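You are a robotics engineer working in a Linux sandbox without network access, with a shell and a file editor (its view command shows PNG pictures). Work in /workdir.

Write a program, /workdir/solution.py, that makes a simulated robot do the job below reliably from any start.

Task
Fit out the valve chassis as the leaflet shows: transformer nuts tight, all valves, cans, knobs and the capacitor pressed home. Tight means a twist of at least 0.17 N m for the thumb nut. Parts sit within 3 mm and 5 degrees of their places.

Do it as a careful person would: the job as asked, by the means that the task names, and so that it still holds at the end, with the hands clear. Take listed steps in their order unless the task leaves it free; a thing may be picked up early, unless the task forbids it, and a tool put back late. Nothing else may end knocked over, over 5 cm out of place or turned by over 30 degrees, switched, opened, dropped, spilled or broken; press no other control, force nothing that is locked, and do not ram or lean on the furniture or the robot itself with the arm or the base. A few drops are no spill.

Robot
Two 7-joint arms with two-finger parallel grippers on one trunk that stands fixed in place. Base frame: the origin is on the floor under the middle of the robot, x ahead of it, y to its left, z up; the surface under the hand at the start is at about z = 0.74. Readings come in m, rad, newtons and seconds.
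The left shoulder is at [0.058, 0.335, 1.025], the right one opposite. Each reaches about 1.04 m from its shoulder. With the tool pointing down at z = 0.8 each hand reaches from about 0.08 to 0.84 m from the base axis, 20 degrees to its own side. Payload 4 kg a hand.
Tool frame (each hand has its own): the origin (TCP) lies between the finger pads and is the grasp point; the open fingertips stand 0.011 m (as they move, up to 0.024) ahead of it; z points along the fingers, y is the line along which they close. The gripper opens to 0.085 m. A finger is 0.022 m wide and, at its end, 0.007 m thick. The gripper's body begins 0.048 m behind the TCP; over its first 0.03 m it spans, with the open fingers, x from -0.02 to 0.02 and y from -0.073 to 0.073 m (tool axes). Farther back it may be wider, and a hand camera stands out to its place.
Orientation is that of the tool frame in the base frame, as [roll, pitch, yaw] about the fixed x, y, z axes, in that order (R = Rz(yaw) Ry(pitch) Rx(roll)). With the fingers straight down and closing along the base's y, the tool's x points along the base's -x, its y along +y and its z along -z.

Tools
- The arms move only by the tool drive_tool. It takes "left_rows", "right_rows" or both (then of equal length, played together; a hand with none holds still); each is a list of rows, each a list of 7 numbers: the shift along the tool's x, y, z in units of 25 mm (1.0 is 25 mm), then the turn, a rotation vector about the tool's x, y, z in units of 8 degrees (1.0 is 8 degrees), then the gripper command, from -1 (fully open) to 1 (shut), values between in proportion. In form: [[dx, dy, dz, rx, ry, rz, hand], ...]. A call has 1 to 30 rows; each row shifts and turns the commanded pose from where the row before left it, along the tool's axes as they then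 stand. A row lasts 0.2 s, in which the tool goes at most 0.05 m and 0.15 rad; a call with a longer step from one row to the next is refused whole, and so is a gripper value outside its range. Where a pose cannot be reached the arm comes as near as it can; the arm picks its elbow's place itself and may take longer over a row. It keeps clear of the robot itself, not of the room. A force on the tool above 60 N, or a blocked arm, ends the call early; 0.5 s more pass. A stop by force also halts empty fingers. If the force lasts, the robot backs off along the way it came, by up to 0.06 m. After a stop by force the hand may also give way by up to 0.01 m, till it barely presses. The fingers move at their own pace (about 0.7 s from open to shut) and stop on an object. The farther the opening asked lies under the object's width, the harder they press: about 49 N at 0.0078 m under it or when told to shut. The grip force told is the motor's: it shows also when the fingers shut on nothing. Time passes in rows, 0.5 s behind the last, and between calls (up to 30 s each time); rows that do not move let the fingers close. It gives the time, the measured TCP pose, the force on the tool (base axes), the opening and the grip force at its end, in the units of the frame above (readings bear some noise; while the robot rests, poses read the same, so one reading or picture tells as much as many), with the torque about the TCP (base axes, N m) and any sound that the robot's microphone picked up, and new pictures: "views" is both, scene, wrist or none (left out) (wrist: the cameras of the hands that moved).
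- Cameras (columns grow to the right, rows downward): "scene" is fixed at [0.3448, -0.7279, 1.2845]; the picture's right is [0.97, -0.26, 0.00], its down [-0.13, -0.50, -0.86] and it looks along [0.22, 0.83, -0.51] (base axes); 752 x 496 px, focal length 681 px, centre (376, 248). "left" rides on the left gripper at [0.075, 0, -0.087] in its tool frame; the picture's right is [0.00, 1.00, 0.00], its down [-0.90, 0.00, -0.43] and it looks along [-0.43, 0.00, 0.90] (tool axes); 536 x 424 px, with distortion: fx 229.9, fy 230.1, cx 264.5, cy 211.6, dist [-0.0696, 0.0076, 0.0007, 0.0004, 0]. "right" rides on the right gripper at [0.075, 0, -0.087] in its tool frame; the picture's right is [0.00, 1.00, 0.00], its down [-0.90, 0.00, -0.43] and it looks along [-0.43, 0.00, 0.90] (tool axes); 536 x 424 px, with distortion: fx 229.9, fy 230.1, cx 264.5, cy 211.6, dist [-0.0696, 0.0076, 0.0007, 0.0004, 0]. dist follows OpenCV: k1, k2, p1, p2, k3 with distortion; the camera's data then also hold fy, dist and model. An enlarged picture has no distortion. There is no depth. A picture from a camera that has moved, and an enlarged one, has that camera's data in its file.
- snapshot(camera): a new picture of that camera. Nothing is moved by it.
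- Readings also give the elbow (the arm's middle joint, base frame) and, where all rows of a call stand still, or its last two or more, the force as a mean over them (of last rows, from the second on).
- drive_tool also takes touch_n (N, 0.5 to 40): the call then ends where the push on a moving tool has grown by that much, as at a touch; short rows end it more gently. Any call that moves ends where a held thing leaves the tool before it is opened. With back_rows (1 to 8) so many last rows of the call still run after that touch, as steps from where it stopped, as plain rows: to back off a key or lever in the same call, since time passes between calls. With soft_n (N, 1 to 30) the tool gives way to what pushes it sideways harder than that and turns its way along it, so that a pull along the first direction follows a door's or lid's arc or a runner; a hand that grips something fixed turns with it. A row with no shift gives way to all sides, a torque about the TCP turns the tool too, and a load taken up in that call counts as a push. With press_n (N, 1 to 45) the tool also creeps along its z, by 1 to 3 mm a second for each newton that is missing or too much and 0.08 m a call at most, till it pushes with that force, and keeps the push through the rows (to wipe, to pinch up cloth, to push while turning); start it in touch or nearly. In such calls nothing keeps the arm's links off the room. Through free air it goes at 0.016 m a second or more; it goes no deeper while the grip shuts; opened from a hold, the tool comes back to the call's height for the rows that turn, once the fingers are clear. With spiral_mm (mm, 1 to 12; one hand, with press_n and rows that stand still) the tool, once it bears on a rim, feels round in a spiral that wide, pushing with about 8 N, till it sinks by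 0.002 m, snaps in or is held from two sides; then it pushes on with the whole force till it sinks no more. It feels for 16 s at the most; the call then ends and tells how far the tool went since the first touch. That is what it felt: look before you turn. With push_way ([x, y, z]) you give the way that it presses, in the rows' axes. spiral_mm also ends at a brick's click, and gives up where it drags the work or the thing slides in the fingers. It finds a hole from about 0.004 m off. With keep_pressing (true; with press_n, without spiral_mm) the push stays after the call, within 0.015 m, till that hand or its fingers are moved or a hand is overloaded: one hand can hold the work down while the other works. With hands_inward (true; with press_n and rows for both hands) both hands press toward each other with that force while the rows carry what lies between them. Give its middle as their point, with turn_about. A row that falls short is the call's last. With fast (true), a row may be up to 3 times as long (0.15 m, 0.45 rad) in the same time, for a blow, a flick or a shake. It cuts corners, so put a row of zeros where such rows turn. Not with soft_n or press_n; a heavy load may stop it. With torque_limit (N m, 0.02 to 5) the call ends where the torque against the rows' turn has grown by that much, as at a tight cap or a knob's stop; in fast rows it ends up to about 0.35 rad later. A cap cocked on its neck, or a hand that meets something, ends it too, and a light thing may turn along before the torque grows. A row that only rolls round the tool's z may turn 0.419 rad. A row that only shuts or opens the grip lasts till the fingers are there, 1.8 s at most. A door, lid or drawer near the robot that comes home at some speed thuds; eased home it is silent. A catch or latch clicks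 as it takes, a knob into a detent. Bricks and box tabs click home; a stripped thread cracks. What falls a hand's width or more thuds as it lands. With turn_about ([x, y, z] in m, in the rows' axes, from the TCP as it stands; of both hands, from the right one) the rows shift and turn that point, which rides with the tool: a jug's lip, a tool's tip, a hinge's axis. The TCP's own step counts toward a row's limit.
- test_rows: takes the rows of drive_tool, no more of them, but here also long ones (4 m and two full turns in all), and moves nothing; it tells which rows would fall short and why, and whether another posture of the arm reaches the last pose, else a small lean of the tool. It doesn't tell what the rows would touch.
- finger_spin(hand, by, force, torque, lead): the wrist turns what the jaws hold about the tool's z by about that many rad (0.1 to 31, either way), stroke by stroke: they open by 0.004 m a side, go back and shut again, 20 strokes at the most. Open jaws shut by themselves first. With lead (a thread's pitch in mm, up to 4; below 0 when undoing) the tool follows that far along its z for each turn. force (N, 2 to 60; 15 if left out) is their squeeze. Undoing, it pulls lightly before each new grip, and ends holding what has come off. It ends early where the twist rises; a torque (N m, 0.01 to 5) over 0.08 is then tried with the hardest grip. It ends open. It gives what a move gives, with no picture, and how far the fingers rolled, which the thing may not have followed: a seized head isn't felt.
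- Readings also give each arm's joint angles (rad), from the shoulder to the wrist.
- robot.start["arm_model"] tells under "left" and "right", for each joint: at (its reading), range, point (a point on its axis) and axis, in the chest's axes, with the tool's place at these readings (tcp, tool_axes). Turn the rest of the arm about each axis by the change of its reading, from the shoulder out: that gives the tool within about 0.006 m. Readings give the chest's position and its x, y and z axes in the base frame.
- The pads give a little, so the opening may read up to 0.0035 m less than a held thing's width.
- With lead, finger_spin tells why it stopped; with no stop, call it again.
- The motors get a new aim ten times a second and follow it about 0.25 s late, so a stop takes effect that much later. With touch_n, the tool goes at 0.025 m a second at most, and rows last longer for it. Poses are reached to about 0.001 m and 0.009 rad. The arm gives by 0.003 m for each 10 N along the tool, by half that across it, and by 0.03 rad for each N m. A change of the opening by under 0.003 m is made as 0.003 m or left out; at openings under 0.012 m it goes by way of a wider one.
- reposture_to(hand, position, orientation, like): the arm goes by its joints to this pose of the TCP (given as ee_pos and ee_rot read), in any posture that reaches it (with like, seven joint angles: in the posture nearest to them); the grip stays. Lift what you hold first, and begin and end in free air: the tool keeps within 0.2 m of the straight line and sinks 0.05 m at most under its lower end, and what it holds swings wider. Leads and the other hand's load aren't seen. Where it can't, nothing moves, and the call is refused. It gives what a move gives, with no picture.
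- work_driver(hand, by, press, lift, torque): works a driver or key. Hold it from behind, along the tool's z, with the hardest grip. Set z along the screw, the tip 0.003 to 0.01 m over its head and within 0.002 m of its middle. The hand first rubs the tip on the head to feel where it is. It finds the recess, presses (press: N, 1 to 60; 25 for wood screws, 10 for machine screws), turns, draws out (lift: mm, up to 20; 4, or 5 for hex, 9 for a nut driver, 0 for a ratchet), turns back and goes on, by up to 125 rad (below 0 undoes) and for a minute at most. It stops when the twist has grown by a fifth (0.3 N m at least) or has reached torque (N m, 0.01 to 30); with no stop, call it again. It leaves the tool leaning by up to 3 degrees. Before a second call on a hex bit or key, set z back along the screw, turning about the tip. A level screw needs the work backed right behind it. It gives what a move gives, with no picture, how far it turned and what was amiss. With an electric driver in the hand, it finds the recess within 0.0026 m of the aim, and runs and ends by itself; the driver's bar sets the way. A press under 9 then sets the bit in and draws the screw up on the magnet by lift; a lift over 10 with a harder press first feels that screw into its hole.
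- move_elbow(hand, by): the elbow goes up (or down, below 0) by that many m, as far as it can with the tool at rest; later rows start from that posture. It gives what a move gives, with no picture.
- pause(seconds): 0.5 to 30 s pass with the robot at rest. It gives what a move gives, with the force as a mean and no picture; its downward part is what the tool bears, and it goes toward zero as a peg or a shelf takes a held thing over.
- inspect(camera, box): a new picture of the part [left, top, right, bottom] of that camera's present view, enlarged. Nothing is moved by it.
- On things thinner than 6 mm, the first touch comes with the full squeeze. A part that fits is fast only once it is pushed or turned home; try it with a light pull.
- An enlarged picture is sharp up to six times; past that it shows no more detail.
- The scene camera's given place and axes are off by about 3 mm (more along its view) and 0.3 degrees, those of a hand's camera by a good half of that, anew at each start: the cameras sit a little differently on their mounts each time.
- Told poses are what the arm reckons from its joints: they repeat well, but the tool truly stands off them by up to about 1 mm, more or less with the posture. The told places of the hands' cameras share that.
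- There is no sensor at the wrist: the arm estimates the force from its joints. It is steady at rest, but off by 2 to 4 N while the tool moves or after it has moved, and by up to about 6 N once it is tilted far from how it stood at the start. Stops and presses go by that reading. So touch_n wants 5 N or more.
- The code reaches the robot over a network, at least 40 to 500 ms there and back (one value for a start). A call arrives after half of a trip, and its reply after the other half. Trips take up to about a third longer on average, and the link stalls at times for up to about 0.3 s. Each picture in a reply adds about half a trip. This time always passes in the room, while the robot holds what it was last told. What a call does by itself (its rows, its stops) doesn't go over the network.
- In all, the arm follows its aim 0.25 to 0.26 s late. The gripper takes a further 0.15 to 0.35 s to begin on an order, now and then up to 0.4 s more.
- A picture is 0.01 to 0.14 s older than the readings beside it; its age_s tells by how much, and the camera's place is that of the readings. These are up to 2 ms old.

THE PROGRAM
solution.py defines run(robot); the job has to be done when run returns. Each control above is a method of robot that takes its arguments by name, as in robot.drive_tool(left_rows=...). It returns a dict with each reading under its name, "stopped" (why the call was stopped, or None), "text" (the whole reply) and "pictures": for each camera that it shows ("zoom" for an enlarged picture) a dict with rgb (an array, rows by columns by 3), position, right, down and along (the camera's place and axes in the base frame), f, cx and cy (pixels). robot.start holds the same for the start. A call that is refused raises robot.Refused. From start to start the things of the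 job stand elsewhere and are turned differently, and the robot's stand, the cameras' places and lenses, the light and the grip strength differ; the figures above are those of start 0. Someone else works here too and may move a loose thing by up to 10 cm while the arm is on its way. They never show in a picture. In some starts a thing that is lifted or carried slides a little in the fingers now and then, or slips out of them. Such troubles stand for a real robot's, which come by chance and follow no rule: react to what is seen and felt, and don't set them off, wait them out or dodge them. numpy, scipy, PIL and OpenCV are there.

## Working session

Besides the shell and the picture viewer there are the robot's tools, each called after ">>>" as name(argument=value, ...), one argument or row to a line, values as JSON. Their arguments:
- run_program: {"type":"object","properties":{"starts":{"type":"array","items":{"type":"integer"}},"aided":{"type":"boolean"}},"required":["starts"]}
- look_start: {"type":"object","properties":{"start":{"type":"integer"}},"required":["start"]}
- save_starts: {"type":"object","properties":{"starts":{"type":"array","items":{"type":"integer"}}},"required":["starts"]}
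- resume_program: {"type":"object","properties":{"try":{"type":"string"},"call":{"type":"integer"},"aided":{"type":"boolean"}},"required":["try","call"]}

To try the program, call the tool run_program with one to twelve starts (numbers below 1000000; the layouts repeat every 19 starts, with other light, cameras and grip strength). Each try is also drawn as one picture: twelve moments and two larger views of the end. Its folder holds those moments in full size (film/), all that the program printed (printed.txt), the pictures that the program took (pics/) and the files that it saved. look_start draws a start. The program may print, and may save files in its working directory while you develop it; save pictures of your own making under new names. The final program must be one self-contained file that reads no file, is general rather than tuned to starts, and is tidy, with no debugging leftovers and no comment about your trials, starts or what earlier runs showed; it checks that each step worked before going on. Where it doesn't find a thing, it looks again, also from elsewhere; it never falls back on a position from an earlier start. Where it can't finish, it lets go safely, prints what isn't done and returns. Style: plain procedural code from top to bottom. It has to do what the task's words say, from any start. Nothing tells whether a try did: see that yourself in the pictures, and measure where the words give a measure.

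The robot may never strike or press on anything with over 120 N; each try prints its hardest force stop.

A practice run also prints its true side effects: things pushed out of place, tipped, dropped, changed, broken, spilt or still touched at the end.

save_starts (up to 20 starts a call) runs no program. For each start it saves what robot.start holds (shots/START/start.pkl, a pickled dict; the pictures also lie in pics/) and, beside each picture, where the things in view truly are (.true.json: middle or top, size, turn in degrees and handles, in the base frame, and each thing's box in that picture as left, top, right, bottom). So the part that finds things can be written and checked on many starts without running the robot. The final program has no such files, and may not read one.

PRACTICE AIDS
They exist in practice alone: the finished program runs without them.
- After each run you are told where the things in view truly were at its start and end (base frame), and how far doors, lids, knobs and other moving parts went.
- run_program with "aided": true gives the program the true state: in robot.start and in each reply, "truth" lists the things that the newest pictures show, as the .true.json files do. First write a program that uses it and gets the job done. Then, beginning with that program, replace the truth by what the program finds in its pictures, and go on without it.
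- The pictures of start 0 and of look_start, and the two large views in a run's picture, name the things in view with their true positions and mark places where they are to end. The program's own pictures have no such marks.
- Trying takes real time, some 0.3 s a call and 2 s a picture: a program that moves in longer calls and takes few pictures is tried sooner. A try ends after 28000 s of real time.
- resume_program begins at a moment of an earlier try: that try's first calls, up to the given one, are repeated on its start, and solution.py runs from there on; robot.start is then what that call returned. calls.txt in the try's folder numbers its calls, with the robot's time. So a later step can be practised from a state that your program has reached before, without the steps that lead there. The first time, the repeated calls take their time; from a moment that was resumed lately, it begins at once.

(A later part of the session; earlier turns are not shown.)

```bash
cd /workdir; awk 'length>120 && length<=130{print FILENAME":"FNR": "$0}' src/*.py | cut -c5- | sed 's/\.py//'; sed -n 1,12p tmp/mock.py | cut -c1-200; tail -n 22 tmp/mock.py | cut -c1-220
```

```text
15_models:25:     points = np.vstack([np.column_stack([outline + at, [low] * 12]), np.column_stack([outline * taper + at, [high] * 12])])
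15_models:39:     return shape([band(base, dome, radius, tint, glass=1.8), band(dome, length, 0.9 * radius, tint, taper=0.5, glass=1.0),
15_models:41:                   band(base, dome, 0.7 * radius, (62, 68, 62)), band(dome, length - 1.5, 0.75 * radius, (62, 73, 66), taper=0.5)],
15_models:47:     return shape([band(6.5, base, radius, (12, 26, 20), glass=0.5), band(base, equator, radius, (52, 96, 79), glass=0.5),
15_models:87:                       *[band(PLATE, 48, 6.5, YELLOW, at) for at in SHAFTS], *[band(48, 60.5, 3, STEEL, at) for at in SHAFTS]], 0),
15_models:91:     "transformer": shape([block(0.1, 35, SIZES["transformer"], (12, 27, 18)), block(35, 35.1, SIZES["transformer"], (52, 72, 55)),
15_models:93:                           *[band(low, low + 0.1, 3.8, BLACK, (0, y)) for low in (0, 35.1) for y in (-26, 26)]], 37, 26, 1),
15_models:100:     "screening can": shape([band(0, 0.1, 11, BLACK), band(0.1, 58, 13, (31, 37, 35)), band(58, 58.9, 7, (130, 140, 132)),
15_models:112:     "screening can": shape([band(0, 58, 13, (16, 38, 30), glass=1.0), band(-0.1, 0, 11, BLACK), band(58, 58.1, 13, (50, 52, 50)),
15_models:121:            ("screening can", SOCKETS["small valve"][3], 46.5), ("coil can", SOCKETS["coil can"][3], 47.5), ("knob", SHAFTS, 50.5)]
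15_models:140:                 + [(spot_on(item, *at, top / 2), item.axes, np.array([radius, top / 2]) / 1000) for at, radius, top in posts])
20_arm:53:              (-20, 20, 0, 0.4 * gap + 53, -52, -52, 14), (-20, 20, 0, 73, -75, -75, 14), (-55, 100, 0, 18, -83, -83, 18),
20_arm:80:     return surroundings + [solid for item in fixtures(job) + job.loose if item is not without for solid in solids_of(item)]
20_arm:94:     return [(start[0] + (goal[0] - start[0]) * share, turn(spin * share) @ start[1]) for share in np.arange(1, count + 1) / count]
20_arm:156:         job.now = job.robot.drive_tool(**{name: each[first:first + 30] for name, each in rows.items()}, views="none", **options)
30_camera:36:     view = SimpleNamespace(hand=hand, image=features(rgb * cv2.resize(MAT / light, rgb.shape[1::-1])), focal=picture["f"],
30_camera:38:                            told_position=np.array(picture["position"]), told_axes=Rotation.from_matrix(told).as_matrix())
30_camera:49:     """The picture redrawn as if its camera looked straight down: at the height of `spot` it is a map of `scale` px/m."""
30_camera:54:     top = SimpleNamespace(position=view.position, axes=np.diag([1.0, -1.0, -1.0]), focal=scale * (view.position[2] - spot[2]),
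30_camera:61:     top.seen = cv2.warpPerspective(np.ones(source.shape[:2], np.float32), warp, tuple(size.tolist()), flags=flags) > 0.99
30_camera:99:     """Prepare a top view for matching, given the things known to be there. Their shades and edges may be a little off."""
40_find:7:     return np.linalg.norm((places - view.position)[..., :2], axis=-1) + np.maximum(55 - margin, 0) * 0.004 + (margin < 1)
40_find:21:     whole.image, whole.seen = np.array([top.image for top in tops])[nearest], np.array([top.seen for top in tops])[nearest]
40_find:59:     mat = cv2.morphologyEx((whole.seen & (np.hypot(red, blue) < 0.6)).astype(np.uint8), cv2.MORPH_OPEN, np.ones((9, 9))) > 0
40_find:205:     profile = brightness_at(view, base + across + np.linspace(0.001, 0.005, 9)[:, None, None] * axis).mean(0, keepdims=True)
40_find:279:     return [(views[witness], place) for place, witness in zip(whole.places[seeds], whole.witness[seeds]) if on_bench(job, place)]
50_look:41:         spot = min((spot_on(job.chassis, x, 0, PLATE) for x in (-40, 40)), key=lambda spot: np.linalg.norm(spot - SHOULDER[hand]))
50_look:101:             options.append((10 * strain(hand, pose) ** 4 + 1000 * hidden + abs(aside) + apart(job.aim[hand], pose)[1], pose, way))
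60_plan:25:     """Where the jaws can close on a part: a cost, the point between them, their direction and the part's width there."""
60_plan:37:         lines += [(3.0 + 200 * abs(aside) + 8 * abs(skew), part.centre + aside * across, sign * yawed(skew) @ axis, model.length)
60_plan:48:             axes = tool_axes(np.cross(UP, closing), -UP) @ turn([np.radians(roll), 0, 0]) @ turn([0, np.radians(pitch), 0])
60_plan:55:                     failures = sum(np.max(np.divide(apart(pose, failed), (0.006, 0.15))) < 1 for failed in job.failed_grasps)
60_plan:93:             cost += crowding(clearance(hand_points(shifted(pose, 0.006 * (hold.kind == "nut") * UP), opening), solids) - 0.001)
60_plan:102:         tips = 0.0045 if kind in FLAT_PARTS else max(model.length - model.dome - grip, taken + 0.011 * abs(np.sin(lean)))
60_plan:107:             hold = thing(kind, UP * (tip_ahead(2 * model.radius) - 0.008) + axes[:, 2] * (model.length / 2 - tips - 0.008), axes)
60_plan:178:     opening, beyond_top, options = 2 * SHAPES[hold.kind].radius + 0.028, (SHAPES[hold.kind].dome + 0.05) * axes[:, 2], []
60_plan:181:         giving = min((carrying(hold, centre, axes @ yawed(angle)) for angle in (0, np.pi)), key=lambda pose: pose[1][2, 2])
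60_plan:184:         cost = (effort(giver, giving) + effort(taker, taking, shifted(taking, beyond_top)) + 10 * z + 25 * max(0.1 - below, 0)
60_plan:206:             options.append((cost + effort(hand, pose, shifted(pose, 0.05 * UP)) + 0.2 * apart(job.aim[hand], pose)[1], pose))
60_plan:208:         if cost < np.inf and clearance(hand_points(pose, min(job.now[hand + "_width"] + 0.014, FULL_OPEN)), solids) > 0.008:
70_act:112:     """Carry the held part over its place and measure the chassis from there. Gives the tool's pose with the part home."""
70_act:142:     """Press with this force. Unless the call ends in a stop, the arm's aim is left beyond the tool by the arm's give."""
70_act:143:     stopped = drive(job, {hand: [job.aim[hand]] * rows}, press_n=force, push_way=(way @ job.aim[hand][1]).tolist(), **options)
70_act:228:     """Press the held part in. If it doesn't snap in, try all round its place, and press harder where it is in its socket."""
90_run:12:                   if other.kind != kind and any(clearance(part.centre[None], solids_of(other)) < 0.06 for part in parts)]
90_run:14:         hopeful = [part for part in choice if sum(np.linalg.norm(pose[0] - part.centre) < 0.05 for pose in job.failed_grasps) < 3]
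90_run:46:     job = SimpleNamespace(robot=robot, now=robot.start, chassis=None, furniture=[], loose=[], fitted=[], views=[], wall=0.67,
90_run:47:                           ghosts=[], failed_grasps=[], sweeps=0, calibrated=False, mount={hand: np.zeros(6) for hand in HANDS},
90_run:48:                           hold=dict.fromkeys(HANDS), opening=dict.fromkeys(HANDS, FULL_OPEN), give=np.zeros(3), turned=0.0)
import sys,copy,traceback
exec(open('/workdir/tmp/dev.py').read())
from scipy.spatial import cKDTree
class Mock:
    class Refused(Exception): pass
    def __init__(s,i):
        s.w=load(f'/workdir/data/world{i}.pkl');s.items=s.w.loose;s.t=0;s.cpu=time.process_time();s.cput=0;s.calls=0;s.warn=[];s.done=[]
        TI=load('/workdir/tmp/truthitems.pkl')[i]
        extra=[p for p in s.items if p.kind=='nut']+[max((p for p in s.items if p.kind=='knob'),key=lambda p:min(np.linalg.norm(p.centre-q.centre) for q in TI if q.kind=='knob'))]
        s.items=[thing(q.kind,q.centre,q.axes) for q in TI[1:]]+extra
        for p in s.items:
            if is_lying(p): p.axes=tool_axes(UP,p.axes[:,2]*[1,1,0]);p.centre[2]=TABLE+SHAPES[p.kind].radius
        for h in HANDS: job.hold[h],job.opening[h]=None,.06
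        m=job.robot;job.chassis=copy.deepcopy(m.w.chassis);job.furniture=m.w.furniture;job.wall=m.w.wall
        if '-s' in sys.argv: sweep(job);calibration_views(job)
        job.loose=[thing(p.kind,p.centre,p.axes) for p in m.items if not any(p is d for d in m.done)]
    def look_closely(job,hand,part):
        q=min(job.robot.items,key=lambda q:np.linalg.norm(q.centre-part.centre));part.centre=q.centre.copy();part.axes=q.axes.copy() if q.axes[:,2]@part.axes[:,2]>0 else flipped(q).axes
        if strain(hand,job.aim[hand])>1.001: job.robot.say('strained look')
        return q
    def base_shows(q,can):
        ok=q.axes[:,2]@can.axes[:,2]>0
        if not ok: can.centre=can.centre-can.axes[:,2]*.0065*(SHAPES[can.kind].pins>0)
        return ok
    def fit_chassis(*a,**k): return 20
    def look(*a,**k): pass
_pick=pick
def pick(job,plan,place):
    p=_pick(job,plan,place);job.robot.log.append(f"{p.part.kind[:3]}{p.hand[0].upper()}{'h' if p.receiving else ''}{'A' if p.aside else ''}{p.cost:.0f}");return p
for i in [int(a) for a in sys.argv[1:] if a[0]!='-']:
    m=Mock(i);m.log=[]
    try: run(m)
    except Exception: traceback.print_exc(limit=-3)
    print(i,'done',len(m.done),'t',round(m.t),'cpu',round(m.cput),'calls',m.calls,' '.join(m.log));[print('   ',w) for w in m.warn[:4]];sys.stdout.flush()
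```

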